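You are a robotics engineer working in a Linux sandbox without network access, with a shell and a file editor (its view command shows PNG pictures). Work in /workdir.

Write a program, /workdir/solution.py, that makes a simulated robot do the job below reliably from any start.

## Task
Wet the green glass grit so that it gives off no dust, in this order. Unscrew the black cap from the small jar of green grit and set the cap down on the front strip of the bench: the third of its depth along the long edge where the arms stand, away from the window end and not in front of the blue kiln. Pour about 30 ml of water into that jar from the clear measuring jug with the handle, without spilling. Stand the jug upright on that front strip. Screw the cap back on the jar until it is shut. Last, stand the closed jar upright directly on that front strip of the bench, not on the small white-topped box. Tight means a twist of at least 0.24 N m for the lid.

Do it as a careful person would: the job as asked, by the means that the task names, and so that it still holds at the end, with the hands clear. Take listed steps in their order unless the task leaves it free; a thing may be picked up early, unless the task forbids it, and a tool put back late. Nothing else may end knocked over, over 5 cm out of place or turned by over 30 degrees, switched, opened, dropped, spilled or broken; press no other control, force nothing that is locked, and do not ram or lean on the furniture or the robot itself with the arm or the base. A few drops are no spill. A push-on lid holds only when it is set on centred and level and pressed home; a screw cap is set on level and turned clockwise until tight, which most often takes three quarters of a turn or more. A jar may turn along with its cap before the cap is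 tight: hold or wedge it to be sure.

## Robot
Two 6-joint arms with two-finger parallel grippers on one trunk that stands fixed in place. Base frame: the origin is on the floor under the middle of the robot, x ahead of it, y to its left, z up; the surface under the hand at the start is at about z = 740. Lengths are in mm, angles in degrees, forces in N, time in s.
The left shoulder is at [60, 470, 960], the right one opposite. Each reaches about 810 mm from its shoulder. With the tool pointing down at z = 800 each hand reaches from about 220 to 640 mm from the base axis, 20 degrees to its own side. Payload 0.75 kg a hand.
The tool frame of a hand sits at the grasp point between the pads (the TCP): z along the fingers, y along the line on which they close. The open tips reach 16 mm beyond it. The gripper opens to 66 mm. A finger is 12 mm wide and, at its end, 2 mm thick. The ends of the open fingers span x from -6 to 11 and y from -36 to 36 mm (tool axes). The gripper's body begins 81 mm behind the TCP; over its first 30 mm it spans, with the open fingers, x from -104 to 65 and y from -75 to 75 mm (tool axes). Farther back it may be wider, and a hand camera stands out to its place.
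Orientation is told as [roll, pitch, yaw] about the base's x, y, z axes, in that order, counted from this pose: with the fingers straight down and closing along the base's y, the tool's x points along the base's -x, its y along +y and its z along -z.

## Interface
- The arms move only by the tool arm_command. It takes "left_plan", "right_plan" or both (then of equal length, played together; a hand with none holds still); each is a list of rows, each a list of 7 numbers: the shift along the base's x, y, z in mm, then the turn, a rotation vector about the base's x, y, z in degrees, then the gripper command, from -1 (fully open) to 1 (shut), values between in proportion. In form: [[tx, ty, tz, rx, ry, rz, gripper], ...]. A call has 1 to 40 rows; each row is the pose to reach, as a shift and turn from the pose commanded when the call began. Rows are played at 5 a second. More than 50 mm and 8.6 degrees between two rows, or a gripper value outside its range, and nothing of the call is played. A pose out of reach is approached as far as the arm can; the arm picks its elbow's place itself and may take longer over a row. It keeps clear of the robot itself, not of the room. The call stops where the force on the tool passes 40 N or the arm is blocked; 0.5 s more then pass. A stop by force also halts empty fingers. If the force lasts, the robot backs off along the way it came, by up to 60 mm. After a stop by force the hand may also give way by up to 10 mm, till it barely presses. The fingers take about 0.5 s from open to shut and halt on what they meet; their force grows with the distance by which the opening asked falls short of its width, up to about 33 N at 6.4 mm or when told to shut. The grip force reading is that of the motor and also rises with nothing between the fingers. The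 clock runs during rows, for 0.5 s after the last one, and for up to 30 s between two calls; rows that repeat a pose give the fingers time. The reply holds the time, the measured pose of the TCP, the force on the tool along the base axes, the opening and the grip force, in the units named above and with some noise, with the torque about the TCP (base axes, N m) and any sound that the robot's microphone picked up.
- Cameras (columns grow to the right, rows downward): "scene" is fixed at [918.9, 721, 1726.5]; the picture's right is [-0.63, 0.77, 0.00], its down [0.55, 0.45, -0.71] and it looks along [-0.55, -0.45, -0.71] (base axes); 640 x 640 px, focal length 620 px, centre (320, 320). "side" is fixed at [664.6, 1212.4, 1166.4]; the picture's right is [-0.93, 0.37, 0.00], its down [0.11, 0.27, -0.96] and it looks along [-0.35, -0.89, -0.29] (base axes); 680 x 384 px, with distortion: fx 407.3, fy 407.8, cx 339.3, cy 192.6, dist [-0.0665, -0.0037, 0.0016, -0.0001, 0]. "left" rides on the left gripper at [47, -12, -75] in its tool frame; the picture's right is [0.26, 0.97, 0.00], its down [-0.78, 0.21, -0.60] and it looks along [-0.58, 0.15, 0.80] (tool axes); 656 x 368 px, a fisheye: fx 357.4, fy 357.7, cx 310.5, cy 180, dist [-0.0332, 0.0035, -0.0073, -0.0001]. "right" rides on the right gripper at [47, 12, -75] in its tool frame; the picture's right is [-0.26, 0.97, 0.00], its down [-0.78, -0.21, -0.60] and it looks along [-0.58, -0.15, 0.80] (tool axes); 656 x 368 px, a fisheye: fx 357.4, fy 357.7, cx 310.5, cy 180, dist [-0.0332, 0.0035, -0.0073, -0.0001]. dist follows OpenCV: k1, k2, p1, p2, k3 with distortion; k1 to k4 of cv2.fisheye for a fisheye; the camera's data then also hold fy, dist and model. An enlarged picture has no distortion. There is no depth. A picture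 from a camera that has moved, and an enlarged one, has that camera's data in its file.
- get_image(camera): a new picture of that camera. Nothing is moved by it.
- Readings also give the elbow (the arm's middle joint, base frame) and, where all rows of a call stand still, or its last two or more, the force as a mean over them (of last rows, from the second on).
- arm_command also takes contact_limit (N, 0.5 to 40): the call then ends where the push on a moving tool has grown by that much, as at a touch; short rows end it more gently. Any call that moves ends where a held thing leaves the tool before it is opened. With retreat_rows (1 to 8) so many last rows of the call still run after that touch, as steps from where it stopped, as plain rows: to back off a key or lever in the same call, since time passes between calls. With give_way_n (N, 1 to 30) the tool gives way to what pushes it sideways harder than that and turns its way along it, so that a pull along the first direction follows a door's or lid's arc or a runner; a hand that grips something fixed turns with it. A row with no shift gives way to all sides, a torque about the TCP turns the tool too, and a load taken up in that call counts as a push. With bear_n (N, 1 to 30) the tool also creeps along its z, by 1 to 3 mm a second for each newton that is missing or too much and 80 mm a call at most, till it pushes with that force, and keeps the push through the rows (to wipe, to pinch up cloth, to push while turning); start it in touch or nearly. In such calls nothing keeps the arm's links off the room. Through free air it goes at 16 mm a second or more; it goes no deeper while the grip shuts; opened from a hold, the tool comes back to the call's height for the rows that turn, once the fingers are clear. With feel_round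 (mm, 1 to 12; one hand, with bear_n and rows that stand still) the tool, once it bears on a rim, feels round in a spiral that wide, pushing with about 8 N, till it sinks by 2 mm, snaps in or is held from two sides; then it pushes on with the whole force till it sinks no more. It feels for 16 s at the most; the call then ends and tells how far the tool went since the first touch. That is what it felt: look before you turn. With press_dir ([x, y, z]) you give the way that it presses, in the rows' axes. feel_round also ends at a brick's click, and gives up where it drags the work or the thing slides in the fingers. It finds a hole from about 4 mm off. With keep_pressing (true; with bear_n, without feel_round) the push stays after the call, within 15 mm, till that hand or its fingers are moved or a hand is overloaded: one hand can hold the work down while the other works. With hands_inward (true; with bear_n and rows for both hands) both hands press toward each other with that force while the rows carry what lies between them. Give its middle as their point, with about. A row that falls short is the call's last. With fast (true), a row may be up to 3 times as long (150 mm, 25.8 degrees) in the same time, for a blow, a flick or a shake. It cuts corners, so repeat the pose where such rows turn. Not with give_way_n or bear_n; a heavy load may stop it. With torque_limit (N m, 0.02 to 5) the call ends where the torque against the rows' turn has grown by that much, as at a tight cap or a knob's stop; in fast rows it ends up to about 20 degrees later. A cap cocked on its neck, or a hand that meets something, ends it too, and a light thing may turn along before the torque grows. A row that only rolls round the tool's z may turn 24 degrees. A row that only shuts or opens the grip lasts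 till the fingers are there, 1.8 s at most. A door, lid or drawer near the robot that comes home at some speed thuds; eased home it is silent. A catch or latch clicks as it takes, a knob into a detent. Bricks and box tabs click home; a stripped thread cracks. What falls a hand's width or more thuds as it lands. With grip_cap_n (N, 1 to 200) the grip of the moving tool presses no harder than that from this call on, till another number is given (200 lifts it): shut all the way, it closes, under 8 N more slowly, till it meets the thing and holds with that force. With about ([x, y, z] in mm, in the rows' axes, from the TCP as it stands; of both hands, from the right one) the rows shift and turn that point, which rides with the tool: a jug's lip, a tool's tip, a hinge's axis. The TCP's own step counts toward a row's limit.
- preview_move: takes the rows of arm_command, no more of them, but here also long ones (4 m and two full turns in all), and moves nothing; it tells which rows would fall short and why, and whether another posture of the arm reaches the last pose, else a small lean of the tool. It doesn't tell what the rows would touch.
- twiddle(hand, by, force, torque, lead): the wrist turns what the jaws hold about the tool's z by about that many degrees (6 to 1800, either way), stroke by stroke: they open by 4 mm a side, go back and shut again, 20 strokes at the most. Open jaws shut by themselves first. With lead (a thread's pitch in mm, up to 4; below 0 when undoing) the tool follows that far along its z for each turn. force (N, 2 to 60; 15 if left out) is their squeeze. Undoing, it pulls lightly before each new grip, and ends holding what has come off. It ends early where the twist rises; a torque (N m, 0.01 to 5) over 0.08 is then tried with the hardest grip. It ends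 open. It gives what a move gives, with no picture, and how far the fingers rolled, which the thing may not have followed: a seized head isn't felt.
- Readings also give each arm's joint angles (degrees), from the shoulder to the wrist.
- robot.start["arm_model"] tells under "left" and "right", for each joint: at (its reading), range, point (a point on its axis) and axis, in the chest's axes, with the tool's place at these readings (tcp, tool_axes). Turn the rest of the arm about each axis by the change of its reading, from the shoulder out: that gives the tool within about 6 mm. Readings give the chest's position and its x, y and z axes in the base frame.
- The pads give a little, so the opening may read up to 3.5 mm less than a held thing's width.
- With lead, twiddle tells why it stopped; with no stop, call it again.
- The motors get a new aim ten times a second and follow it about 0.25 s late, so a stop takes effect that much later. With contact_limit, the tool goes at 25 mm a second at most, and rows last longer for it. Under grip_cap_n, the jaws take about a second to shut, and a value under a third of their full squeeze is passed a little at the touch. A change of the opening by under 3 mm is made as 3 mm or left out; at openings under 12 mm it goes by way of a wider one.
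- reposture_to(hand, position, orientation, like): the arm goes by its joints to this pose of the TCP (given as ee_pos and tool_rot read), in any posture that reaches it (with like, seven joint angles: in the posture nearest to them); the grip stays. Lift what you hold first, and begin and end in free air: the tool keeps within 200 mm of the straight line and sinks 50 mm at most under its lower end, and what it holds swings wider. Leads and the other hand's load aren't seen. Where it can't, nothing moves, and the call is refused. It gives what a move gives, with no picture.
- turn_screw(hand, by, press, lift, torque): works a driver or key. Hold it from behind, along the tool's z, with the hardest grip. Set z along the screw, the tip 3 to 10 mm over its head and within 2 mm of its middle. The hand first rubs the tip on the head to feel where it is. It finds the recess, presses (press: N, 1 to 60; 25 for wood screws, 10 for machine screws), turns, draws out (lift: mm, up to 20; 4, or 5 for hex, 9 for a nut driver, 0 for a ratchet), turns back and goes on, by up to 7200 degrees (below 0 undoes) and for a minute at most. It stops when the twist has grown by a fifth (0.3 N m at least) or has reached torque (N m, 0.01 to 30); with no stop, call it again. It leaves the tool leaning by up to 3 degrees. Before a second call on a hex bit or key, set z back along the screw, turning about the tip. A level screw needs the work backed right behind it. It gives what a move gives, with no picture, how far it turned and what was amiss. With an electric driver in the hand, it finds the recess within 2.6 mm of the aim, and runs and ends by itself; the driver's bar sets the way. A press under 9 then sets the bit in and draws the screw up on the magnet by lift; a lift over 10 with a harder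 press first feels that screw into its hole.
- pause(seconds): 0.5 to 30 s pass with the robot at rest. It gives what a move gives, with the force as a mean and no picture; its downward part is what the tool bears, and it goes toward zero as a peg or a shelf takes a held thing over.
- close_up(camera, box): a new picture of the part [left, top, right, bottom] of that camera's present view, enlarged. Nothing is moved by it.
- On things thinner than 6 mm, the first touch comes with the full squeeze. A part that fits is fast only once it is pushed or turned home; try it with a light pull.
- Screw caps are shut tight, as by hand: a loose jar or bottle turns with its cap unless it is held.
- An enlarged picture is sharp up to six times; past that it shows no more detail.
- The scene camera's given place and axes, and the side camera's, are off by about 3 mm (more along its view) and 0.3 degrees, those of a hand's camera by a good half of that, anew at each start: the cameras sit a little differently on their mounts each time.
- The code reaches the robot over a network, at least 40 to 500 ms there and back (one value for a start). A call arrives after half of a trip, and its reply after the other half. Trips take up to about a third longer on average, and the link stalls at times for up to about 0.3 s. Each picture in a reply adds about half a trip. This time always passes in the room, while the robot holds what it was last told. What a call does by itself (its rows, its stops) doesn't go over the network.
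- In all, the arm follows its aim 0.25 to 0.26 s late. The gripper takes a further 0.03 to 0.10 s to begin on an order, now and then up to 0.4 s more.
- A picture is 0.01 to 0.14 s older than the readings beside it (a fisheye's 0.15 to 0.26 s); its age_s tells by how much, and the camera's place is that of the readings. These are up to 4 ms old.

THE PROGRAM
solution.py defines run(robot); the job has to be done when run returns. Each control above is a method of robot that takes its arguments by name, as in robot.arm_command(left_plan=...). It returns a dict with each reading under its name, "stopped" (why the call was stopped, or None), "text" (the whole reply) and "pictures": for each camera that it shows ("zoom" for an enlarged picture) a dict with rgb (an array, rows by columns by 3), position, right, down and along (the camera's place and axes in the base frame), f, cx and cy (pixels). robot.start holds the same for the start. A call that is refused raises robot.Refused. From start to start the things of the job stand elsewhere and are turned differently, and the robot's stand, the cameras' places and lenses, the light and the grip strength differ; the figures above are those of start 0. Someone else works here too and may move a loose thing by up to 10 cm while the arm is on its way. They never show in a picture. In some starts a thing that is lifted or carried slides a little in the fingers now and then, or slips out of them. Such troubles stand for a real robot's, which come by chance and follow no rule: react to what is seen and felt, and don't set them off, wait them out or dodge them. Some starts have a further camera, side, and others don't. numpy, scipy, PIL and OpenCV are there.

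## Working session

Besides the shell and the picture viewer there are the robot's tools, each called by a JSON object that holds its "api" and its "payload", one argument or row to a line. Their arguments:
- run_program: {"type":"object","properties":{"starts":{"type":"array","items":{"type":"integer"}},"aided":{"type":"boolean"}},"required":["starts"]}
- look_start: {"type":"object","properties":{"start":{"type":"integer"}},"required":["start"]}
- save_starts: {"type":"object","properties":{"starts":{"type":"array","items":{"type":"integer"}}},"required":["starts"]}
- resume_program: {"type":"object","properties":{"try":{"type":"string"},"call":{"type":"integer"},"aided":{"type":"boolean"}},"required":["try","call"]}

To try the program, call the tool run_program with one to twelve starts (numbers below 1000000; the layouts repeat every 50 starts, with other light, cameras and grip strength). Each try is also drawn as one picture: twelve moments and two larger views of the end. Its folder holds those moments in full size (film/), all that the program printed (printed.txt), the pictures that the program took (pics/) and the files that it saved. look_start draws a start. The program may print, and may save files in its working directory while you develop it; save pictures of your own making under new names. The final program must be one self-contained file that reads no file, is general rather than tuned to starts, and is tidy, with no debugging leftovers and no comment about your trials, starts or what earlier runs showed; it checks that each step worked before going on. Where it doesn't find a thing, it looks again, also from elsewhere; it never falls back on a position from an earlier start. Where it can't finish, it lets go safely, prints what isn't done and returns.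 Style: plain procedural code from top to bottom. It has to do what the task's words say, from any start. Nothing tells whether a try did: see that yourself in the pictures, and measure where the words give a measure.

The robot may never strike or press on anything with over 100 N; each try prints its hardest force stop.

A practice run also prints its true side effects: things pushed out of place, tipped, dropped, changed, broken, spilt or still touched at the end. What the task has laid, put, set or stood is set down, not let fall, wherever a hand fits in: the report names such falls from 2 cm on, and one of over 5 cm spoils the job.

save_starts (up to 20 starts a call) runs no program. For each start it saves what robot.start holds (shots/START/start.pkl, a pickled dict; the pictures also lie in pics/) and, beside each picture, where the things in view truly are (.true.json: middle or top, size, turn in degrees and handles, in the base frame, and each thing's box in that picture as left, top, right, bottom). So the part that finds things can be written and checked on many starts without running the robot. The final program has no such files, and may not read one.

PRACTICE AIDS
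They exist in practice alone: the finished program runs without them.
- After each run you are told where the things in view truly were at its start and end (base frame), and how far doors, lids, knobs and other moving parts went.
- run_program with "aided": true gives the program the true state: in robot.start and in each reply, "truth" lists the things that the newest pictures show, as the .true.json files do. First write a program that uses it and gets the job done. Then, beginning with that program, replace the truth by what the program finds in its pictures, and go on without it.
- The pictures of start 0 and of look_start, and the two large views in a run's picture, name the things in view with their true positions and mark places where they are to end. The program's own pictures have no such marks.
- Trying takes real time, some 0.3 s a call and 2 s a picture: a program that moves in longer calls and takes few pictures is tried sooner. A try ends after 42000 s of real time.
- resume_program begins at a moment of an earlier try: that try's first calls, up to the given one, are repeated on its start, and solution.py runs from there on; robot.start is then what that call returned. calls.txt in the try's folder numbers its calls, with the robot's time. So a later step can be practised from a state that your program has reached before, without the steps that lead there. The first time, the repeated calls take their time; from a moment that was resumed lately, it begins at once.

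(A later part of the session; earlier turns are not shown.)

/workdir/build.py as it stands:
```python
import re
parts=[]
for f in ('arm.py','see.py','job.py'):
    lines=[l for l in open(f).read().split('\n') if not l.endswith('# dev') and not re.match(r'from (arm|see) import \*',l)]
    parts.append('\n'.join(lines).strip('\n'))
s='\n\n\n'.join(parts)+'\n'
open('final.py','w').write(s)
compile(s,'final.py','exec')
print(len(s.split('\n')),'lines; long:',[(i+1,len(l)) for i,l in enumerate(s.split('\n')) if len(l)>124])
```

```bash
cd /workdir && python3 build.py && wc -l final.py && sed -n 1,420p final.py
```

```text
1492 lines; long: []
1491 final.py
"""Wets the green grit: uncaps the small jar, pours 30 ml into it from the jug and screws the cap back on.

The left hand steadies the jar and handles the jug; the right hand handles the cap and watches the pouring.
Both arms are calibrated against the white top of the box that the jar stands on.
Lengths are in mm, angles in degrees. A pose is a position P with a matrix R whose columns are its axes.
"""
import time

import cv2
import numpy as np
from scipy.optimize import least_squares
from scipy.spatial.transform import Rotation

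UP = np.array([0., 0., 1.])
LEVEL = np.eye(3)
DOWNWARD = np.diag([-1., 1., -1.])             # tool axes with the fingers straight down
JOINTS = [0, 1, 3, 4, 5, 6]                    # waist, shoulder, elbow, forearm roll, wrist pitch, wrist roll
SLACK = np.array([.08, .9, .2, .1, .06, .12])  # how far friction holds each joint back
SHOULDER = {'left': np.array([60., 470., 0.]), 'right': np.array([60., -470., 0.])}
BENCH = 740.
BOX_TOP = BENCH + 66
S = {}                                         # all that is known about the arms and the things


class Stuck(Exception):
    """The job cannot go on."""


class Missed(Stuck):
    """A step did not work and is worth another try."""


# ---- Geometry ----

def turn(vector):
    return cv2.Rodrigues(np.radians(np.array(vector, float)))[0]


def rotvec(matrix):
    return Rotation.from_matrix(matrix).as_rotvec(degrees=True)


def norm(v):
    return float(np.linalg.norm(v))


def wrap(degrees):
    return (degrees + 180) % 360 - 180


def heading(degrees):
    a = np.radians(degrees)
    return np.stack([np.cos(a), np.sin(a), 0 * a], -1)


def bearing(v):
    return float(np.degrees(np.arctan2(v[1], v[0])))


def course_to(hand, point):
    return bearing(point - SHOULDER[hand])


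def at_height(point, z):
    return np.array([point[0], point[1], z], float)


def aim(course, dip, roll=0.):
    """Tool axes whose fingers point along a compass course, dipped below level and rolled."""
    return turn([0, 0, course]) @ turn([0, dip - 90, 0]) @ DOWNWARD @ turn([0, 0, roll])


# ---- Arms ----

def forward(hand, q, errors=None):
    """Tool pose at joint angles q; errors are six joint offsets, a tool shift and a base shift."""
    model = S['model'][hand]
    angles = q - model['at'] + (0 if errors is None else errors[:6])
    R, t = np.eye(3), np.zeros(3)
    for axis, angle, point in zip(model['axis'], angles, model['point']):
        step = turn(axis * angle)
        t, R = t + R @ (point - step @ point), R @ step
    P, R = R @ model['tcp'] + t, R @ model['tool']
    return (P, R) if errors is None else (P + R @ errors[6:9] + errors[9:], R)


def joints(hand):
    return np.array(S['now'][hand + '_joint angles'])[JOINTS]


def opening(hand):
    return S['now'][hand + '_opening']


def read_pose(hand):
    now = S['now']
    return (np.array(now[hand + '_ee_pos']),
            Rotation.from_euler('xyz', now[hand + '_tool_rot'], degrees=True).as_matrix() @ DOWNWARD)


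def pose(hand):
    """The read tool pose with the calibration applied."""
    q = joints(hand)
    (P, R), (P0, R0), (P1, R1) = read_pose(hand), forward(hand, q), forward(hand, q, S['errors'][hand])
    return P + P1 - P0, R1 @ R0.T @ R


def inverse(hand, P, R, seed=None):
    """Joint angles nearest to the seed that give this pose, and how far they miss it."""
    low, high = S['model'][hand]['range'].T + np.outer([1, -1], [5, 1.5, 5, 5, 3, 5])
    seed = np.clip(joints(hand) if seed is None else seed, low + .1, high - .1)

    def miss(q):
        p, r = forward(hand, q, S['errors'][hand])
        return np.r_[p - P, 4 * rotvec(r @ R.T)]
    fit = least_squares(miss, seed, bounds=(low, high), xtol=1e-5, max_nfev=40)
    return fit.x, norm(fit.fun)


def call(control, **arguments):
    """Uses a control and keeps its readings."""
    try:
        reply = getattr(S['robot'], control)(**arguments)
    except S['robot'].Refused as refusal:
        raise Missed(str(refusal))
    if 'left_ee_pos' in reply:
        S['now'] = reply
    S['moved'] |= {hand for hand in SHOULDER if hand + '_plan' in arguments or arguments.get('hand') == hand}
    return reply


def check_hold(hand):
    """Notices when the fingers have closed on nothing."""
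    what, width = S['holds'][hand]
    if what and opening(hand) < width / 3:
        S['holds'][hand] = None, 0.
        raise Missed('the %s slipped out of the %s hand' % (what, hand))


def sag_of(hand):
    """How far the command has to lead the joints for them to stay where they are."""
    return S['aim'][hand] - joints(hand) - S['slack'][hand]


def follow(hand, path, relax=True, sag=None, **options):
    """Moves through the joint angles of the path, taking up each joint's friction; returns why it stopped, if it did."""
    q, slack = joints(hand), S['slack'][hand]
    sag = sag_of(hand) if sag is None else sag
    stations = [(S['aim'][hand], slack)]
    for before, after in zip([q] + list(path), path):
        slack = np.clip(slack + 8 * (after - before), -SLACK, SLACK)
        last, goal = stations[-1][0], after + sag + slack
        (P0, R0), (P1, R1) = forward(hand, last), forward(hand, goal)
        n = int(max(norm(P1 - P0) / 46, norm(rotvec(R1 @ R0.T)) / 8.2)) + 1
        stations += [(last + (goal - last) * k / n, slack) for k in range(1, n + 1)]
    stations = stations[1:] + [stations[-1], (path[-1] + sag, 0 * slack)] * relax
    while stations:
        (P0, R0), rows, played = forward(hand, S['aim'][hand]), [], [S['aim'][hand]]
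        while stations and len(rows) < 40 and (not rows or norm(rows[-1][3:6]) < 165):
            goal, slack = stations.pop(0)
            P, R = forward(hand, goal)
            rows.append([*map(float, P - P0), *map(float, rotvec(R @ R0.T)), S['grip'][hand]])
            played.append(goal)
        reply = call('arm_command', **{hand + '_plan': rows}, **options)
        S['aim'][hand], S['slack'][hand] = goal, slack
        if 'measured one' in reply['text']:
            S['aim'][hand], S['slack'][hand] = joints(hand), np.zeros(6)
        elif reply['stopped']:
            way = np.concatenate([np.linspace(a, b, 9) for a, b in zip(played, played[1:])])
            P, R = read_pose(hand)
            misses = [norm(p - P) + norm(rotvec(r @ R.T)) for p, r in (forward(hand, q) for q in way)]
            S['aim'][hand], S['slack'][hand] = way[np.argmin(misses)], np.zeros(6)
        elif 'out of reach' in reply['text']:
            S['aim'][hand], stations = joints(hand) + sag + S['slack'][hand], []
        check_hold(hand)
        if reply['stopped']:
            break
    return reply['stopped']


def eased(n):
    """Fractions of a move that starts and ends gently and takes n rows at full speed."""
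    speed = np.ones(n) if n < 3 else np.r_[.3, .7, np.ones(n - 2), .7, .3]
    return np.cumsum(speed) / speed.sum()


def through(hand, poses):
    """Joint path through the poses."""
    path = [joints(hand)]
    for P, R in poses:
        q, miss = inverse(hand, P, R, path[-1])
        if miss > 6:
            raise Missed('the %s arm cannot reach %s' % (hand, np.round(P)))
        path.append(q)
    return path[1:]


def move(hand, P, R, step=30., swing=6., within=None, **options):
    """Moves the tool along a straight line; with within, corrects until it is that near."""
    for _ in range(4):
        P0, R0 = forward(hand, joints(hand), S['errors'][hand])
        P1 = P + P0 - pose(hand)[0]
        twist = rotvec(R @ R0.T)
        n = int(max(norm(P1 - P0) / step, norm(twist) / swing)) + 1
        path = through(hand, [(P0 + (P1 - P0) * s, turn(twist * s) @ R0) for s in eased(n)])
        stopped = follow(hand, path, **options)
        if stopped or within is None or norm((pose(hand)[0] - P) * [1, 1, .5]) < within:
            break
    return stopped


def shift(hand, by, **options):
    P, R = pose(hand)
    return move(hand, P + by, R, **options)


def travel(hand, q, step=40., swing=7.5):
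    """Moves all joints evenly to q."""
    q0 = joints(hand)
    poses = [forward(hand, q0 + (q - q0) * s) for s in np.linspace(0, 1, 11)]
    pace = max(max(norm(a[0] - b[0]) / step, norm(rotvec(a[1] @ b[1].T)) / swing) for a, b in zip(poses, poses[1:]))
    return follow(hand, [q0 + (q - q0) * s for s in eased(int(10 * pace) + 1)])


def reposture(hand, q):
    """Goes to q by the joints, also where the wrist has to bend the other way."""
    P, R = forward(hand, q)
    orientation = Rotation.from_matrix(R @ DOWNWARD).as_euler('xyz', degrees=True)
    try:
        reply = call('reposture_to', hand=hand, position=P.tolist(), orientation=orientation.tolist(),
                     like=np.insert(q, 2, 0).tolist())
    except Missed:
        if q[4] * joints(hand)[4] < 0:
            raise
        return travel(hand, q)
    S['aim'][hand] = joints(hand) if reply['stopped'] else q
    S['slack'][hand] = np.clip(S['aim'][hand] - joints(hand), -SLACK, SLACK)
    check_hold(hand)
    return reply['stopped']


def roll(hand, angle, rise=0., step=8., **options):
    """Turns the last joint alone (clockwise from above is positive), rising as a thread would."""
    q, (P, R) = joints(hand), forward(hand, joints(hand), S['errors'][hand])
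    change = inverse(hand, P + rise * UP, R)[0] - q + np.eye(6)[5] * angle
    n = int(abs(angle) / step) + 1
    return follow(hand, [q + change * k / n for k in range(1, n + 1)], **options)


def centre(hand, beyond, goal, within):
    """Brings a point beyond the grasp point to the goal by the waist, the wrist and, if a height is given, the elbow."""
    for _ in range(6):
        q, (P, R) = joints(hand), pose(hand)
        miss = goal - (P + beyond * R[:, 2])[:len(goal)]
        n = 2 if norm(miss[2:]) < 1.5 else 3
        if n == 2 and norm(miss[:2]) < within:
            return
        steps = np.eye(6)[[0, 4, 2][:n]]
        places = [p + beyond * r[:, 2] for p, r in (forward(hand, q + step) for step in (0, *steps))]
        follow(hand, [q + np.linalg.solve((places[1:] - places[0])[:, :n].T, miss[:n]) @ steps], relax=False)


def fingers(hand, width, rows=3):
    S['grip'][hand] = float(np.clip(1 - width / 33, -1, 1))
    call('arm_command', **{hand + '_plan': [[0, 0, 0, 0, 0, 0, S['grip'][hand]]] * rows})
    return opening(hand)


def begin(robot):
    """Takes the arms' models and the cameras' mounts from the start."""
    start = robot.start
    S.clear()
    S.update(robot=robot, now=start, view=dict(start['pictures']), model={}, mount={}, errors={}, sights={},
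             grip={}, aim={}, slack={}, gape={}, holds={}, moved=set(), shut=True)
    chest = np.array(start['chest position'])
    for hand, model in start['arm_model'].items():
        axis = np.array(model['axis'])[JOINTS]
        S['model'][hand] = dict(axis=axis / np.linalg.norm(axis, axis=1)[:, None], at=np.array(model['at'])[JOINTS],
                                point=np.array(model['point'])[JOINTS] + chest, tcp=model['tcp'] + chest,
                                range=np.array(model['range'])[JOINTS],
                                tool=Rotation.from_matrix(np.array(model['tool_axes']).T).as_matrix())
        picture, (P, R) = start['pictures'][hand], read_pose(hand)
        S['mount'][hand] = (R.T @ (picture['position'] - P), camera_axes(picture) @ R)
        S['errors'][hand], S['sights'][hand], S['grip'][hand] = np.zeros(12), [], -1.
        S['aim'][hand], S['slack'][hand] = inverse(hand, P, DOWNWARD)[0], np.zeros(6)
        S['gape'][hand], S['holds'][hand] = 66, (None, 0.)


# ---- Cameras ----

def camera_axes(picture):
    return np.array([picture['right'], picture['down'], picture['along']])


def project(picture, points):
    d = (points - picture['position']) @ camera_axes(picture).T
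    x, y, z = d[..., 0], d[..., 1], d[..., 2]
    if picture.get('model') == 'fisheye':
        r, k = np.hypot(x, y) + 1e-9, picture['dist']
        t = np.minimum(np.arctan2(r, z), 1.4)
        scale = t * (1 + k[0] * t ** 2 + k[1] * t ** 4 + k[2] * t ** 6 + k[3] * t ** 8) / r
    else:
        scale = 1 / np.maximum(z, 1.)
    return np.stack([picture['cx'] + picture['f'] * x * scale,
                     picture['cy'] + picture.get('fy', picture['f']) * y * scale], -1)


def sample(image, uv):
    """The image's values at any array of pixel places."""
    flat = uv.reshape(-1, 2).astype(np.float32) - .5
    grid = np.resize(flat, (len(flat) // 1024 + 1, 1024, 2))
    values = cv2.remap(image, grid, None, cv2.INTER_LINEAR, borderMode=cv2.BORDER_REPLICATE)
    return values.reshape((-1,) + image.shape[2:])[:len(flat)].reshape(uv.shape[:-1] + image.shape[2:])


def inside(picture, uv, margin=3):
    return ((uv > margin) & (uv < np.array(picture['rgb'].shape[1::-1]) - margin)).all(-1)


def shifted(picture, by, R, about):
    """The picture with its camera shifted, and turned about a point."""
    return dict(picture, position=about + by + R @ (picture['position'] - about),
                **{axis: R @ picture[axis] for axis in ('right', 'down', 'along')})


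def corrected(camera, picture):
    if camera not in S['model']:
        return picture
    (P0, R0), (P1, R1) = read_pose(camera), pose(camera)
    return shifted(picture, P1 - P0, R1 @ R0.T, P0)


def settle(camera):
    """A picture is older than its readings, so a hand that has just moved has to stand for a moment."""
    if camera in S['moved']:
        time.sleep(.4)
        S['moved'].clear()


def look(camera):
    settle(camera)
    S['view'][camera] = corrected(camera, call('get_image', camera=camera)['pictures'][camera])
    return S['view'][camera]


def zoom(camera, point, radius):
    """An enlarged picture of what lies within the radius of the point."""
    settle(camera)
    view = S['view'][camera]
    if camera in S['model']:
        (P, R), (place, axes) = pose(camera), S['mount'][camera]
        view = dict(view, position=P + R @ place, **dict(zip(('right', 'down', 'along'), axes @ R.T)))
    size = np.array(view['rgb'].shape[1::-1])
    half = radius * view['f'] / norm(point - view['position'])
    middle = np.clip(project(view, point), 10, size - 10)
    box = np.r_[np.maximum(middle - half, 0), np.minimum(middle + half, size)]
    return corrected(camera, call('close_up', camera=camera, box=box.tolist())['pictures']['zoom'])


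# ---- Finding things by their outlines: rows of a point and a tangent, as seen from an eye in the thing's own frame ----

REVERSE = np.array([1, 1, 1, -1, -1, -1])
NOT_BLACK = np.float32([-.5, 2, -.5])
CAP_SEAT = 64.5  # height of the tight cap's lower rim over the jar's foot


def edge_field(picture, blur, sided):
    """For each pixel, how clearly an edge runs through it: a vector at twice its angle or, if sided, along it."""
    key = ('field', blur, sided)
    if key not in picture:
        shade = cv2.GaussianBlur(np.log(picture['rgb'].astype(np.float32) + 15), (0, 0), .9)
        gx, gy = cv2.Sobel(shade, -1, 1, 0), cv2.Sobel(shade, -1, 0, 1)
        if sided:
            gx, gy = gx @ NOT_BLACK, gy @ NOT_BLACK
            field = np.dstack([gy, -gx]) / np.sqrt(gx ** 2 + gy ** 2 + .3)[..., None]
        else:
            xx, yy, xy = (gx * gx).sum(2), (gy * gy).sum(2), (gx * gy).sum(2)
            field = np.dstack([yy - xx, -2 * xy]) / (xx + yy + 5 * np.median(xx + yy) + 1e-6)[..., None]
        picture[key] = cv2.GaussianBlur(field, (0, 0), blur)
    return picture[key]


def support(picture, points, tangents, slop, sided=False):
    """How well the picture shows an edge along each tangent, give or take slop millimetres; if sided, dark on its left."""
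    distance = norm(points.reshape(-1, 3).mean(0) - picture['position'])
    blur = float(np.clip(round(slop * picture['f'] / distance), 1, 6))
    uv = project(picture, points)
    t = project(picture, points + .3 * tangents) - uv
    u, v = np.moveaxis(t / (np.linalg.norm(t, axis=-1, keepdims=True) + 1e-9), -1, 0)
    u, v = (u, v) if sided else (u * u - v * v, 2 * u * v)
    field = sample(edge_field(picture, blur, sided), uv)
    return (field[..., 0] * u + field[..., 1] * v) * inside(picture, uv)


def arc(radius, z, first=0., last=355., n=72):
    a = np.linspace(first, last, n)
    return np.c_[radius * heading(a) + z * UP, heading(a + 90)]


def line(start, end, n):
    start, end = np.array(start, float), np.array(end, float)
    return np.c_[np.linspace(start, end, n), np.tile((end - start) / norm(end - start), (n, 1))]


def visible_half(eye, radius):
    """The bearings between which an upright cylinder's wall faces the eye."""
    half = np.degrees(np.arccos(min(radius / max(norm(eye[:2]), 1e-3), 1)))
    return bearing(eye) - half, bearing(eye) + half


def cap_outline(eye):
    first, last = visible_half(eye, 22)
    return np.r_[arc(21.9, 12.5, last, first + 360, 50), arc(21.9, 12.3, first, last, 14), arc(22.1, .3, first, last, 30)]


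def skirt_outline(eye):
    """What the hand at the jar sees of a cap just over it, each edge with its dark side on the left."""
    first, last = visible_half(eye, 22)
    left, right = (line(22.1 * heading(a) + UP, 22.1 * heading(a) + 11 * UP, 10) for a in (first, last))
    return np.r_[arc(22.1, .3, first, last, 50), arc(22, 11.5, first, last, 30) * REVERSE, left * REVERSE, right]
```

```bash
cd /workdir && sed -n 420,900p final.py
```

```text
    return np.r_[arc(22.1, .3, first, last, 50), arc(22, 11.5, first, last, 30) * REVERSE, left * REVERSE, right]


def collar_outline(eye):
    first, last = visible_half(eye, 22)
    return np.r_[arc(22, 60, first, last, 30), arc(22, 61, last, first + 360, 30), arc(19, 61.2, first, last, 20),
                 arc(19, 60, last + 20, first + 340, 20)]


def near_collar_outline(eye):
    """The near half of the jar's dark collar, each edge with its dark side on the left."""
    first, last = visible_half(eye, 22)
    return np.r_[arc(22, 60, first - 10, last + 10, 50), arc(19, 61.2, first, last, 30) * REVERSE]


def jar_body_outline(eye):
    sides = [line(26 * heading(a) + 6 * UP, 26 * heading(a) + 44 * UP, 8) for a in visible_half(eye, 26)]
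    return np.concatenate(sides + [arc(25, .5, *visible_half(eye, 26), 14)])


def open_jar_outline(eye):
    return np.r_[collar_outline(eye), jar_body_outline(eye)]


def shut_jar_outline(eye):
    return np.r_[cap_outline(eye - CAP_SEAT * UP) + np.r_[CAP_SEAT * UP, 0, 0, 0], collar_outline(eye)[:30],
                 jar_body_outline(eye)]


def curve(points):
    tangents = np.gradient(points, axis=0)
    return np.c_[points, tangents / np.linalg.norm(tangents, axis=1)[:, None]]


def jug_wall(z):
    return 50.3 + z * 9.7 / 145


def jug_body_outline(eye):
    """The jug's rim, sides and foot, as they look however it is turned."""
    sides = []
    for k in (0, 1):
        foot, top = (jug_wall(z) * heading(visible_half(eye, 50.3 + 9.7 / 145 * eye[2])[k]) + z * UP for z in (8, 130))
        sides.append(line(foot, top, 16))
    return np.concatenate([arc(59.3, 144.3, n=60), arc(49.8, 1, *visible_half(eye, 50), 14)] + sides)


def jug_outline(eye):
    """The jug in its own frame: z up from the foot, x toward the handle."""
    phi = np.r_[np.arange(-180, -40, 7.), np.arange(-40, 40, 3.), np.arange(40, 180, 7.)]
    rim = curve((59.3 + 11.7 * np.exp(-(phi / 16.5) ** 2))[:, None] * heading(180 + phi) + 144.3 * UP)
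    marks = [arc(jug_wall(z), z, -110, -104, 3) for z in (120.5, 107.3, 94, 80, 65.7, 50.7)]
    spine = np.r_[line([95, 0, 34], [95, 0, 116], 16), line([66, 0, 131.5], [84, 0, 131.5], 4)]
    edge = np.cross(spine[:, 3:], spine[:, :3] - eye) * [5.5, 11, 5.5]
    edge = np.c_[edge / np.linalg.norm(edge, axis=1)[:, None] * [5.5, 11, 5.5], 0 * edge]
    return np.concatenate([rim, jug_body_outline(eye)[60:], spine + edge, spine - edge] + marks)


def fit(pictures, outline, P, R, spread, sided=False):
    """Pose near (P, R) at which the outline best matches the pictures' edges, and the match from 0 to 1."""
    random, spread = np.random.default_rng(0), np.array(spread, float)
    mean, cov = np.zeros(6), np.diag(spread ** 2)
    for slop in (spread[:3].max() / 2.5, 0):
        shapes = [outline((picture['position'] - P - mean[:3]) @ turn(mean[3:]) @ R) for picture in pictures]
        for count in (600, 300, 200, 200, 150, 150, 150, 150):
            x = random.multivariate_normal(mean, cov, count) * (spread > 0)
            axes = (Rotation.from_rotvec(x[:, 3:], degrees=True).as_matrix() @ R).transpose(0, 2, 1)
            places = P + x[:, None, :3]
            score = np.mean([support(picture, shape[:, :3] @ axes + places, shape[:, 3:] @ axes, slop, sided).mean(1)
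                             for picture, shape in zip(pictures, shapes)], 0)
            score -= (np.maximum(abs(x) / (spread + 1e-9) - 2.5, 0) ** 2).sum(1)
            best = x[np.argsort(-score)[:16]]
            cov = .75 * (best - mean).T @ (best - mean) / 16 + .15 * cov
            mean = best.mean(0)
        cov = 6 * cov + np.diag((spread * .03) ** 2)
    return P + mean[:3], turn(mean[3:]) @ R, float(score.max())


def scan(picture, outline, around, reach, step):
    """The likeliest places of an upright thing on a level grid around a point."""
    ticks = np.arange(-reach, reach + 1, step)
    grid = around + np.stack(np.meshgrid(ticks, ticks, [0.]), -1)[:, :, 0]
    score = np.zeros(grid.shape[:2])
    for i in range(0, len(ticks), 12):
        for j in range(0, len(ticks), 12):
            tile = grid[i:i + 12, j:j + 12]
            shape = outline(picture['position'] - tile.mean((0, 1)))
            score[i:i + 12, j:j + 12] = support(picture, tile[:, :, None] + shape[:, :3], shape[:, 3:], step / 2).mean(-1)
    peaks = score == cv2.dilate(score, np.ones((7, 7)))
    return grid[peaks][np.argsort(-score[peaks])[:4]]


def locate(picture, outline, around, reach):
    """Place, axes and match of an upright thing near a point."""
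    found = []
    if outline is jug_outline:
        for P in scan(picture, jug_body_outline, around, reach, 4.):
            P = fit([picture], jug_body_outline, P, LEVEL, [3, 3, 3, 0, 0, 0])[0]
            turns = [turn(yaw * UP) for yaw in range(0, 360, 4)]
            R = max(turns, key=lambda R: match_at(picture, outline, P, R, 1.5))
            found.append(fit([picture], outline, P, R, [2, 2, 2, 0, 0, 2]))
    else:
        for P in scan(picture, outline, around, reach, 2.5):
            found.append(fit([picture], outline, P, LEVEL, [2, 2, 1.5, 0, 0, 0]))
    return max(found, key=lambda f: f[2])


def match_at(picture, outline, P, R, slop=0.):
    shape = outline((picture['position'] - P) @ R)
    return float(support(picture, shape[:, :3] @ R.T + P, shape[:, 3:] @ R.T, slop).mean())


# ---- The box, and calibration against it ----

def box_outline(box):
    """Points along the edges of the box's white top, and the outward direction at each."""
    t = np.linspace(-.92, .92, 24)
    points = [[55 * s, 85 * a, 0] for s in (1, -1) for a in t] + [[55 * a, 85 * s, 0] for s in (1, -1) for a in t]
    outward = np.repeat([[1., 0, 0], [-1, 0, 0], [0, 1, 0], [0, -1, 0]], len(t), 0)
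    R = turn([0, 0, box[2]])
    return np.array(points) @ R.T + at_height(box, BOX_TOP), outward @ R.T


def box_top_outline(eye):
    points, outward = box_outline(np.zeros(3))
    return np.c_[points, np.cross(UP, outward)]


def find_box(picture):
    """Middle and turn of the white top that has something green on it, or None."""
    grid = np.stack(np.meshgrid(np.arange(120, 680, 2.), np.arange(-480, 320, 2.), [BOX_TOP]), -1)[:, :, 0]
    white = np.log(sample(picture['rgb'].min(2).astype(np.float32), project(picture, grid)) + 20)
    r, g, b = np.moveaxis(sample(picture['rgb'].astype(np.float32), project(picture, grid + 15 * UP)) + 10, 2, 0)
    green = cv2.dilate(cv2.blur(np.clip(4 * (g / np.maximum(r, b) - 1.08), 0, 1), (15, 15)), np.ones((25, 25)))
    weight = (.4 + np.minimum(2 * green, .6)) * inside(picture, project(picture, grid))
    found = []
    for yaw in range(-90, 90, 5):
        points, outward = box_outline([0, 0, yaw])
        kernel = np.zeros((121, 121), np.float32)
        for side in (-1, 1):
            u, v = np.round((points + 5 * side * outward)[:, :2] / 2 + 60).astype(int).T
            kernel[v, u] = -side / len(points)
        score = cv2.filter2D(white, -1, kernel) * weight
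        found.append((score.max(), yaw, *grid.reshape(-1, 3)[score.argmax(), :2]))
    score, yaw, x, y = max(found)
    if score < .3:
        return None
    P, R, _ = fit([picture], box_top_outline, np.array([x, y, 0]), turn(yaw * UP), [1.5, 1.5, 0, 0, 0, 1.5])
    return np.array([P[0], P[1], bearing(R[:, 0])])


def fit_box(picture, camera, x, prior):
    """Refines x until camera(x) shows the box's top where the picture does; None if too little of it is seen."""
    points, outward = box_outline(S['box'])
    white = picture['rgb'].min(2).astype(np.float32)
    for reach in (14, 7, 3, 2):
        view = camera(x)
        uv = project(view, points)
        along = project(view, points + np.cross(UP, outward)) - uv
        n = along[:, ::-1] * [1, -1] / (np.linalg.norm(along, axis=1)[:, None] + 1e-9)
        n *= np.sign(((project(view, points + outward) - uv) * n).sum(1))[:, None]
        s = np.arange(-reach, reach + .01, .25)
        far, near, past, beyond = (sample(white, uv[:, None] + n[:, None] * (s + d)[:, None]) for d in (-3, -.8, .8, 2.5))
        level = np.percentile(sample(white, project(view, points - 6 * outward)), 80)
        drop = (near - past) * (far > .72 * level) * (beyond < .93 * far)
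        edge = uv + n * s[drop.argmax(1)][:, None]
        good = (drop.max(1) > .06 * level) & inside(picture, edge)

        def miss(x):
            return ((project(camera(x), points) - edge) * n).sum(1)[good]
        x = least_squares(lambda x: np.r_[miss(x), prior * x], x, loss='cauchy', f_scale=reach / 4).x
    good[good] = abs(miss(x)) < .8
    return x if good.reshape(4, -1).sum(1).min() >= 7 and good.sum() >= 50 else None


def sight_box(hand):
    """Measures the hand's true pose from the box in its picture and refits the arm's calibration."""
    picture, tcp = look(hand), pose(hand)[0]
    spread = 4 if S['sights'][hand] else 12
    points, outward = box_outline(S['box'])
    soft = cv2.GaussianBlur(picture['rgb'].min(2).astype(np.float32), (0, 0), 2)
    offsets = np.arange(-spread, spread + .1, .75) * picture['f'] / 57.3
    shifts = np.stack(np.meshgrid(offsets, offsets), -1).reshape(-1, 1, 2)
    best, seen = -np.inf, None
    for angle in np.arange(-spread, spread + .1, 2.):
        view = shifted(picture, 0, turn(angle * picture['along']), picture['position'])
        score = np.minimum(sample(soft, project(view, points - 5 * outward) + shifts)
                           - sample(soft, project(view, points + 5 * outward) + shifts), 80).mean(1)
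        if score.max() > best:
            best, seen = score.max(), project(view, points) + shifts[score.argmax()]

    def camera(x):
        return shifted(picture, x[:3], turn(x[3:]), tcp)
    prior = np.repeat([.02, .03], 3)
    x = least_squares(lambda x: np.r_[(project(camera(x), points) - seen).ravel() * .05, 3 * prior * x], np.zeros(6)).x
    x = fit_box(picture, camera, x, prior)
    if x is None or norm(x[:3]) > (14 if S['sights'][hand] else 50):
        return False
    P, R = forward(hand, joints(hand), S['errors'][hand])
    S['sights'][hand] = S['sights'][hand][-5:] + [(joints(hand), P + x[:3], turn(x[3:]) @ R)]

    def miss(errors):
        terms = []
        for q, P, R in S['sights'][hand]:
            p, r = forward(hand, q, errors)
            terms.append(np.r_[(p - P) / 2, rotvec(r @ R.T) / .4])
        return np.concatenate(terms[:-1] + [4 * terms[-1], errors / [.7, .7, .7, 3, 2, 5, 4, 4, 4, 10, 10, 4]])
    S['errors'][hand] = least_squares(miss, S['errors'][hand]).x
    return True


def across(picture, point, change):
    """The part of a point's shift that the picture can tell, which is that across the line of sight."""
    sight = point - picture['position']
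    return change - sight * (change @ sight) / (sight @ sight)


# ---- Water level and the cap's seat ----

WALL = np.arange(2, 42, .2)  # heights at which the jar's wall is read
GRIT = 23.                   # height of the grit
GREEN = np.float32([-1, 2, -1])


def unrolled(picture, foot):
    """The logarithm of the colours on the jar's near wall, in rows at the heights WALL."""
    points = foot + 23.5 * heading(bearing(picture['position'] - foot) + np.arange(-50, 50, .5)) + WALL[:, None, None] * UP
    return sample(np.log(cv2.GaussianBlur(picture['rgb'].astype(np.float32), (0, 0), 1.2) + 8), project(picture, points))


def register(before, now):
    """The second image shifted onto the first, and how alike they are."""
    scores = cv2.matchTemplate(now @ GREEN, (before @ GREEN)[8:-8, 8:-8], cv2.TM_CCOEFF_NORMED)
    _, alike, _, peak = cv2.minMaxLoc(cv2.resize(scores, None, fx=5, fy=5, interpolation=cv2.INTER_CUBIC))
    u, v = 8 - (np.array(peak) - 2) / 5
    return cv2.warpAffine(now, np.float32([[1, 0, u], [0, 1, v]]), now.shape[1::-1], borderMode=cv2.BORDER_REPLICATE), alike


def water_line(before, now, least):
    """The height of the water: grit pales under it, most at its edge, and over the grit it shows as a bright band."""
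    green = before @ GREEN - np.percentile((before @ GREEN)[WALL < GRIT], 10)
    weight = np.clip(green, 0, .5) ** 2 * (WALL < GRIT)[:, None]
    paled = (np.clip((before - now) @ GREEN / np.maximum(green, .15), -.1, .7) * weight).sum(1) / (weight.sum(1) + 2)
    score = paled + .03 * np.cumsum((np.clip(paled, 0, .28) - .16) * (WALL > least)) - (WALL < least - 1)
    level = max(WALL[score.argmax()], least) if paled[score.argmax()] > .25 else least
    if level < GRIT / 2:
        return level
    lighter = cv2.blur((now - before).mean(2), (1, 5))
    over = WALL[:-20] - GRIT
    band = (np.median(lighter[:-20] - lighter[20:], 1) - .008 * over) * (over > 0)
    return max(WALL[band.argmax()] - 1, level) if band.max() > .06 else level


def neck_shades(picture, foot, low, high, half):
    """How light the near side of the jar's top is, in rows a quarter of a millimetre apart."""
    points = foot + 22 * heading(bearing(picture['position'] - foot) + np.arange(-half, half, 1.5))
    shade = np.log(picture['rgb'].astype(np.float32) + 15) @ NOT_BLACK
    return sample(shade, project(picture, points + np.arange(low, high, .25)[:, None, None] * UP))


def slit(picture, foot):
    """How clearly light shows between the jar's collar and a cap that is nearly down."""
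    rows = neck_shades(picture, foot, 59.5, 72, 40)
    return float(np.clip(np.minimum(rows[10:-10] - rows[:-20], rows[10:-10] - rows[20:]), -.1, .5).mean(1).max())


def bare_neck(picture, foot):
    """The height of the light band between the jar's dark collar and the dark cap."""
    rows = cv2.blur(neck_shades(picture, foot, 52, 90, 30), (3, 3))
    banks = np.maximum(np.minimum.accumulate(rows), np.minimum.accumulate(rows[::-1])[::-1])
    return float((rows - banks > .5).sum(0).mean() / 4)


# ---- Looking for things, taking them and setting them down ----

LOOKS = {'jar': (38, 70, .45), 'cap': (7, 50, .5), 'jug': (75, 150, .36)}  # middle height, radius to view, least match
JAR_FLOOR = 2.4   # height of the jar's inner floor
MOUTH = 74.5      # height of the jar's rim
TOP_GRIP = 19.5   # height of the grasp point over the cap's lower rim
RIM_GRIP = 128.   # height of the grasp point on the jug's wall
STROKE = 90.      # turn of the cap in one grip


def outline_of(name):
    return {'jar': shut_jar_outline if S['shut'] else open_jar_outline, 'cap': cap_outline, 'jug': jug_outline}[name]


def examine(camera, name, around, reach=15, leeway=0.):
    """Place and axes of a thing from a close look round a point, or None."""
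    middle, radius, least = LOOKS[name]
    P, R, match = locate(zoom(camera, around + middle * UP, radius), outline_of(name), around, reach)
    return (P, R) if match > least - leeway else None


def search(camera, name, around):
    """Looks closely at whatever resembles the thing on the bench or the box round a point."""
    wide = look(camera) if camera in SHOULDER else zoom(camera, around + 60 * UP, 260)
    outline = jug_body_outline if name == 'jug' else outline_of(name)
    levels = [BENCH] if name == 'jug' else sorted([BENCH, BOX_TOP], key=lambda z: abs(z - around[2]))
    for z in levels:
        for P in scan(wide, outline, at_height(around, z), 170, 3.)[:3]:
            found = examine(camera, name, P)
            if found:
                return found


def overhead(hand, point, spin=0.):
    """Fingers down at the point, leaning outward where the arm would not reach otherwise."""
    return aim(course_to(hand, point), 90 - max(norm((point - SHOULDER[hand])[:2]) - 555, 0) / 3, spin)


def rise(hand):
    """Lifts the hand over everything that stands on the front strip."""
    P, R = pose(hand)
    for z in {'left': (1000, 960), 'right': (940, 910)}[hand]:
        if P[2] < z - 25 and inverse(hand, at_height(P, z), R)[1] < 2:
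            return move(hand, at_height(P, z), R, step=40, relax=False)


def go(hand, P, R, like):
    """Goes over everything to a pose, in the posture nearest to the given joint angles."""
    rise(hand)
    reposture(hand, inverse(hand, P, R, np.array(like, float))[0])


def hover(hand, point, z, back=0., spin=0.):
    """Goes to a height over the point, or so far short of it, with the fingers down."""
    place = at_height(point, z) - back * heading(course_to(hand, point))
    go(hand, place, overhead(hand, place, spin), [joints(hand)[0], 10, 90, 0, 70, spin if hand == 'right' else -spin])


def find(hand, name, expected=True):
    """Looks down at a thing, from other viewpoints too, until it is found; returns its axes."""
    gape(hand, 66)
    for back, aside in ((140, 0), (190, 90), (190, -90), (70, 0)):
        around = S[name]
        hover(hand, around + aside * heading(course_to(hand, around) + 90), BENCH + 325, back)
        found = expected and examine(hand, name, around, 25) or search(hand, name, around)
        if found:
            S[name] = at_height(found[0], min(BENCH, BOX_TOP, key=lambda z: abs(z - found[0][2])))
            return found[1]
        expected = search('scene', name, around)
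        if expected:
            S[name] = expected[0]
    raise Stuck('the %s is nowhere to be seen' % name)


def grip(hand, what, least, most):
    """Shuts the fingers and checks by their opening that they hold the thing."""
    width = fingers(hand, 0, 5)
    if not least < width < most:
        raise Missed('the %s hand did not get hold of the %s' % (hand, what))
    S['holds'][hand] = what, width


def withdraw(hand):
    """Opens the fingers as far as they were before, and backs off along them."""
    S['holds'][hand] = None, 0.
    if opening(hand) < S['gape'][hand] - 3:
        fingers(hand, S['gape'][hand])
    P, R = pose(hand)
    for back in (65, 45):
        if P[2] < 930 and inverse(hand, P - back * R[:, 2] + 10 * UP, R)[1] < 5:
            return move(hand, P - back * R[:, 2] + 10 * UP, R, step=22)


def gape(hand, width):
    S['gape'][hand] = width
    if abs(opening(hand) - width) > 3:
        fingers(hand, width, 1)


def lower(hand, P, R, short, **options):
    """Goes down toward P until a touch; False if it stays far short. Friction can feel like a touch, so it tries again."""
    for _ in range(3):
        if not move(hand, P, R, **options) or pose(hand)[0][2] < P[2] + short:
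            return True
    return False


def set_down(hand, P, R):
    """Lowers what the hand holds until it stands, which is expected with the tool at P."""
    move(hand, P + 24 * UP, R, relax=False)
    lower(hand, P - 10 * UP, R, 19, step=4, contact_limit=8)
    withdraw(hand)


def calibrate(hand, back, z):
    """Sights the box from above, from other viewpoints too, until the arm is calibrated."""
    box = at_height(S['box'], BOX_TOP)
    for further, aside in ((0, 0), (-30, 50), (30, -50), (-60, 0)):
        hover(hand, box + aside * heading(course_to(hand, box) + 90), z, back + further)
        if sight_box(hand):
            return
        if S['sights'][hand]:
            moved = find_box(S['view'][hand])
            S['box'] = S['box'] if moved is None else moved
    raise Stuck('the %s hand cannot make out the box' % hand)


def survey():
    """Finds the box with the jar, chooses free places on the front strip beside it and calibrates both arms."""
    for camera in ('scene', 'scene', 'right', 'left'):
        S['box'] = find_box(look(camera))
        if S['box'] is not None:
            break
    else:
        raise Missed('the box with the jar is nowhere to be seen')
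    box = at_height(S['box'], BOX_TOP)
    x = box[0] + 55
    y = max(box[1] + 265, SHOULDER['left'][1] - np.sqrt(max(490 ** 2 - (x - SHOULDER['left'][0]) ** 2, 0)))
    S.update(stand=np.array([x, y, BENCH]), park=at_height(box + [10, -165, 0], BENCH),
             jar=box, jug=at_height(box + [0, 285, 0], BENCH), level=JAR_FLOOR, poured=0., tilt=66.)
    calibrate('right', 120, 1056)
    calibrate('left', 240, 1080)


# ---- Making the jug ready ----

def confirm_jug(hand):
    """Checks, by this hand's camera or else the fixed one, that the jug has not been moved."""
    for camera in (hand, 'scene'):
        found = examine(camera, 'jug', S['jug'], leeway=.06)
        if found and norm((found[0] - S['jug'])[:2]) < 16:
            return
    raise Missed('the jug was not where it had been seen')


def turn_jug(wanted):
    """Takes the jug by its rim and stands it on its place with the handle the wanted way."""
    foot, handle, options = S['jug'], S['handle'], []
    short = wrap(wanted - handle)
    for side in (50, 90, 130, -50, -90, -130):
        for swing in (short, short - 360 * np.sign(short), 0):
            for flip in (90, -90):
                A = foot + 58 * heading(handle + side) + RIM_GRIP * UP
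                B = S['stand'] + 58 * heading(handle + swing + side) + RIM_GRIP * UP
                spin = wrap(course_to('left', A) - handle - side - flip)
                end = spin - swing + course_to('left', B) - course_to('left', A)
                far = max(norm((P - SHOULDER['left'])[:2]) for P in (A, B))
                cost = 9 * max(abs(spin), abs(end), 160) + 3 * max(far, 520) + .3 * abs(swing) + .1 * abs(spin)
                options.append((cost + 300 * (abs(wrap(short - swing)) > 8), A, B, spin, swing))
    _, A, B, spin, swing = min(options, key=lambda option: option[0])
    gape('left', 44)
    hover('left', A, A[2] + 90, spin=spin)
    R = overhead('left', A, spin)
    move('left', A + 50 * UP, R, within=8, relax=False)
    confirm_jug('left')
    if not lower('left', A, R, 8, step=5, contact_limit=15):
        raise Missed('a finger met the jug')
    grip('left', 'rim', 1.5, 9)
    shift('left', 32 * UP, step=12)
    upright, above = aim(course_to('left', A), 90, spin), S['stand'] + 28 * UP
    move('left', above + A - foot, upright, step=25)
    turns = [turn(swing * s * UP) for s in eased(int(abs(swing) / 7.5) + 1)]
    follow('left', through('left', [(above + T @ (A - foot), T @ upright) for T in turns]))
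    S['jug'] = S['stand']
    set_down('left', B, turns[-1] @ upright)


def ready_jug():
    """Sees to it that the jug stands clear of the jar, with its handle where the left hand can take it."""
    wanted = course_to('left', S['stand']) + 102
    for _ in range(4):
        S['handle'] = bearing(find('left', 'jug', 'handle' in S)[:, 0])
        if norm(S['jug'] - S['stand']) < 25 and abs(wrap(S['handle'] - wanted)) < 10:
            return
        turn_jug(wanted)
    raise Stuck('the jug does not come to stand where its handle can be taken')


# ---- Opening the jar ----

def take_top(name, spin):
    """Grips the loose cap, or the jar by its top, from above with the right hand."""
    part = 'cap' if name == 'cap' or S['shut'] else 'jar'
    below = CAP_SEAT * UP * (name == 'jar')
    gape('right', 66)
    hover('right', S[name], (S[name] + below)[2] + 105, spin=spin)
    for _ in range(4):
        top, R = S[name] + below, overhead('right', S[name], spin)
```

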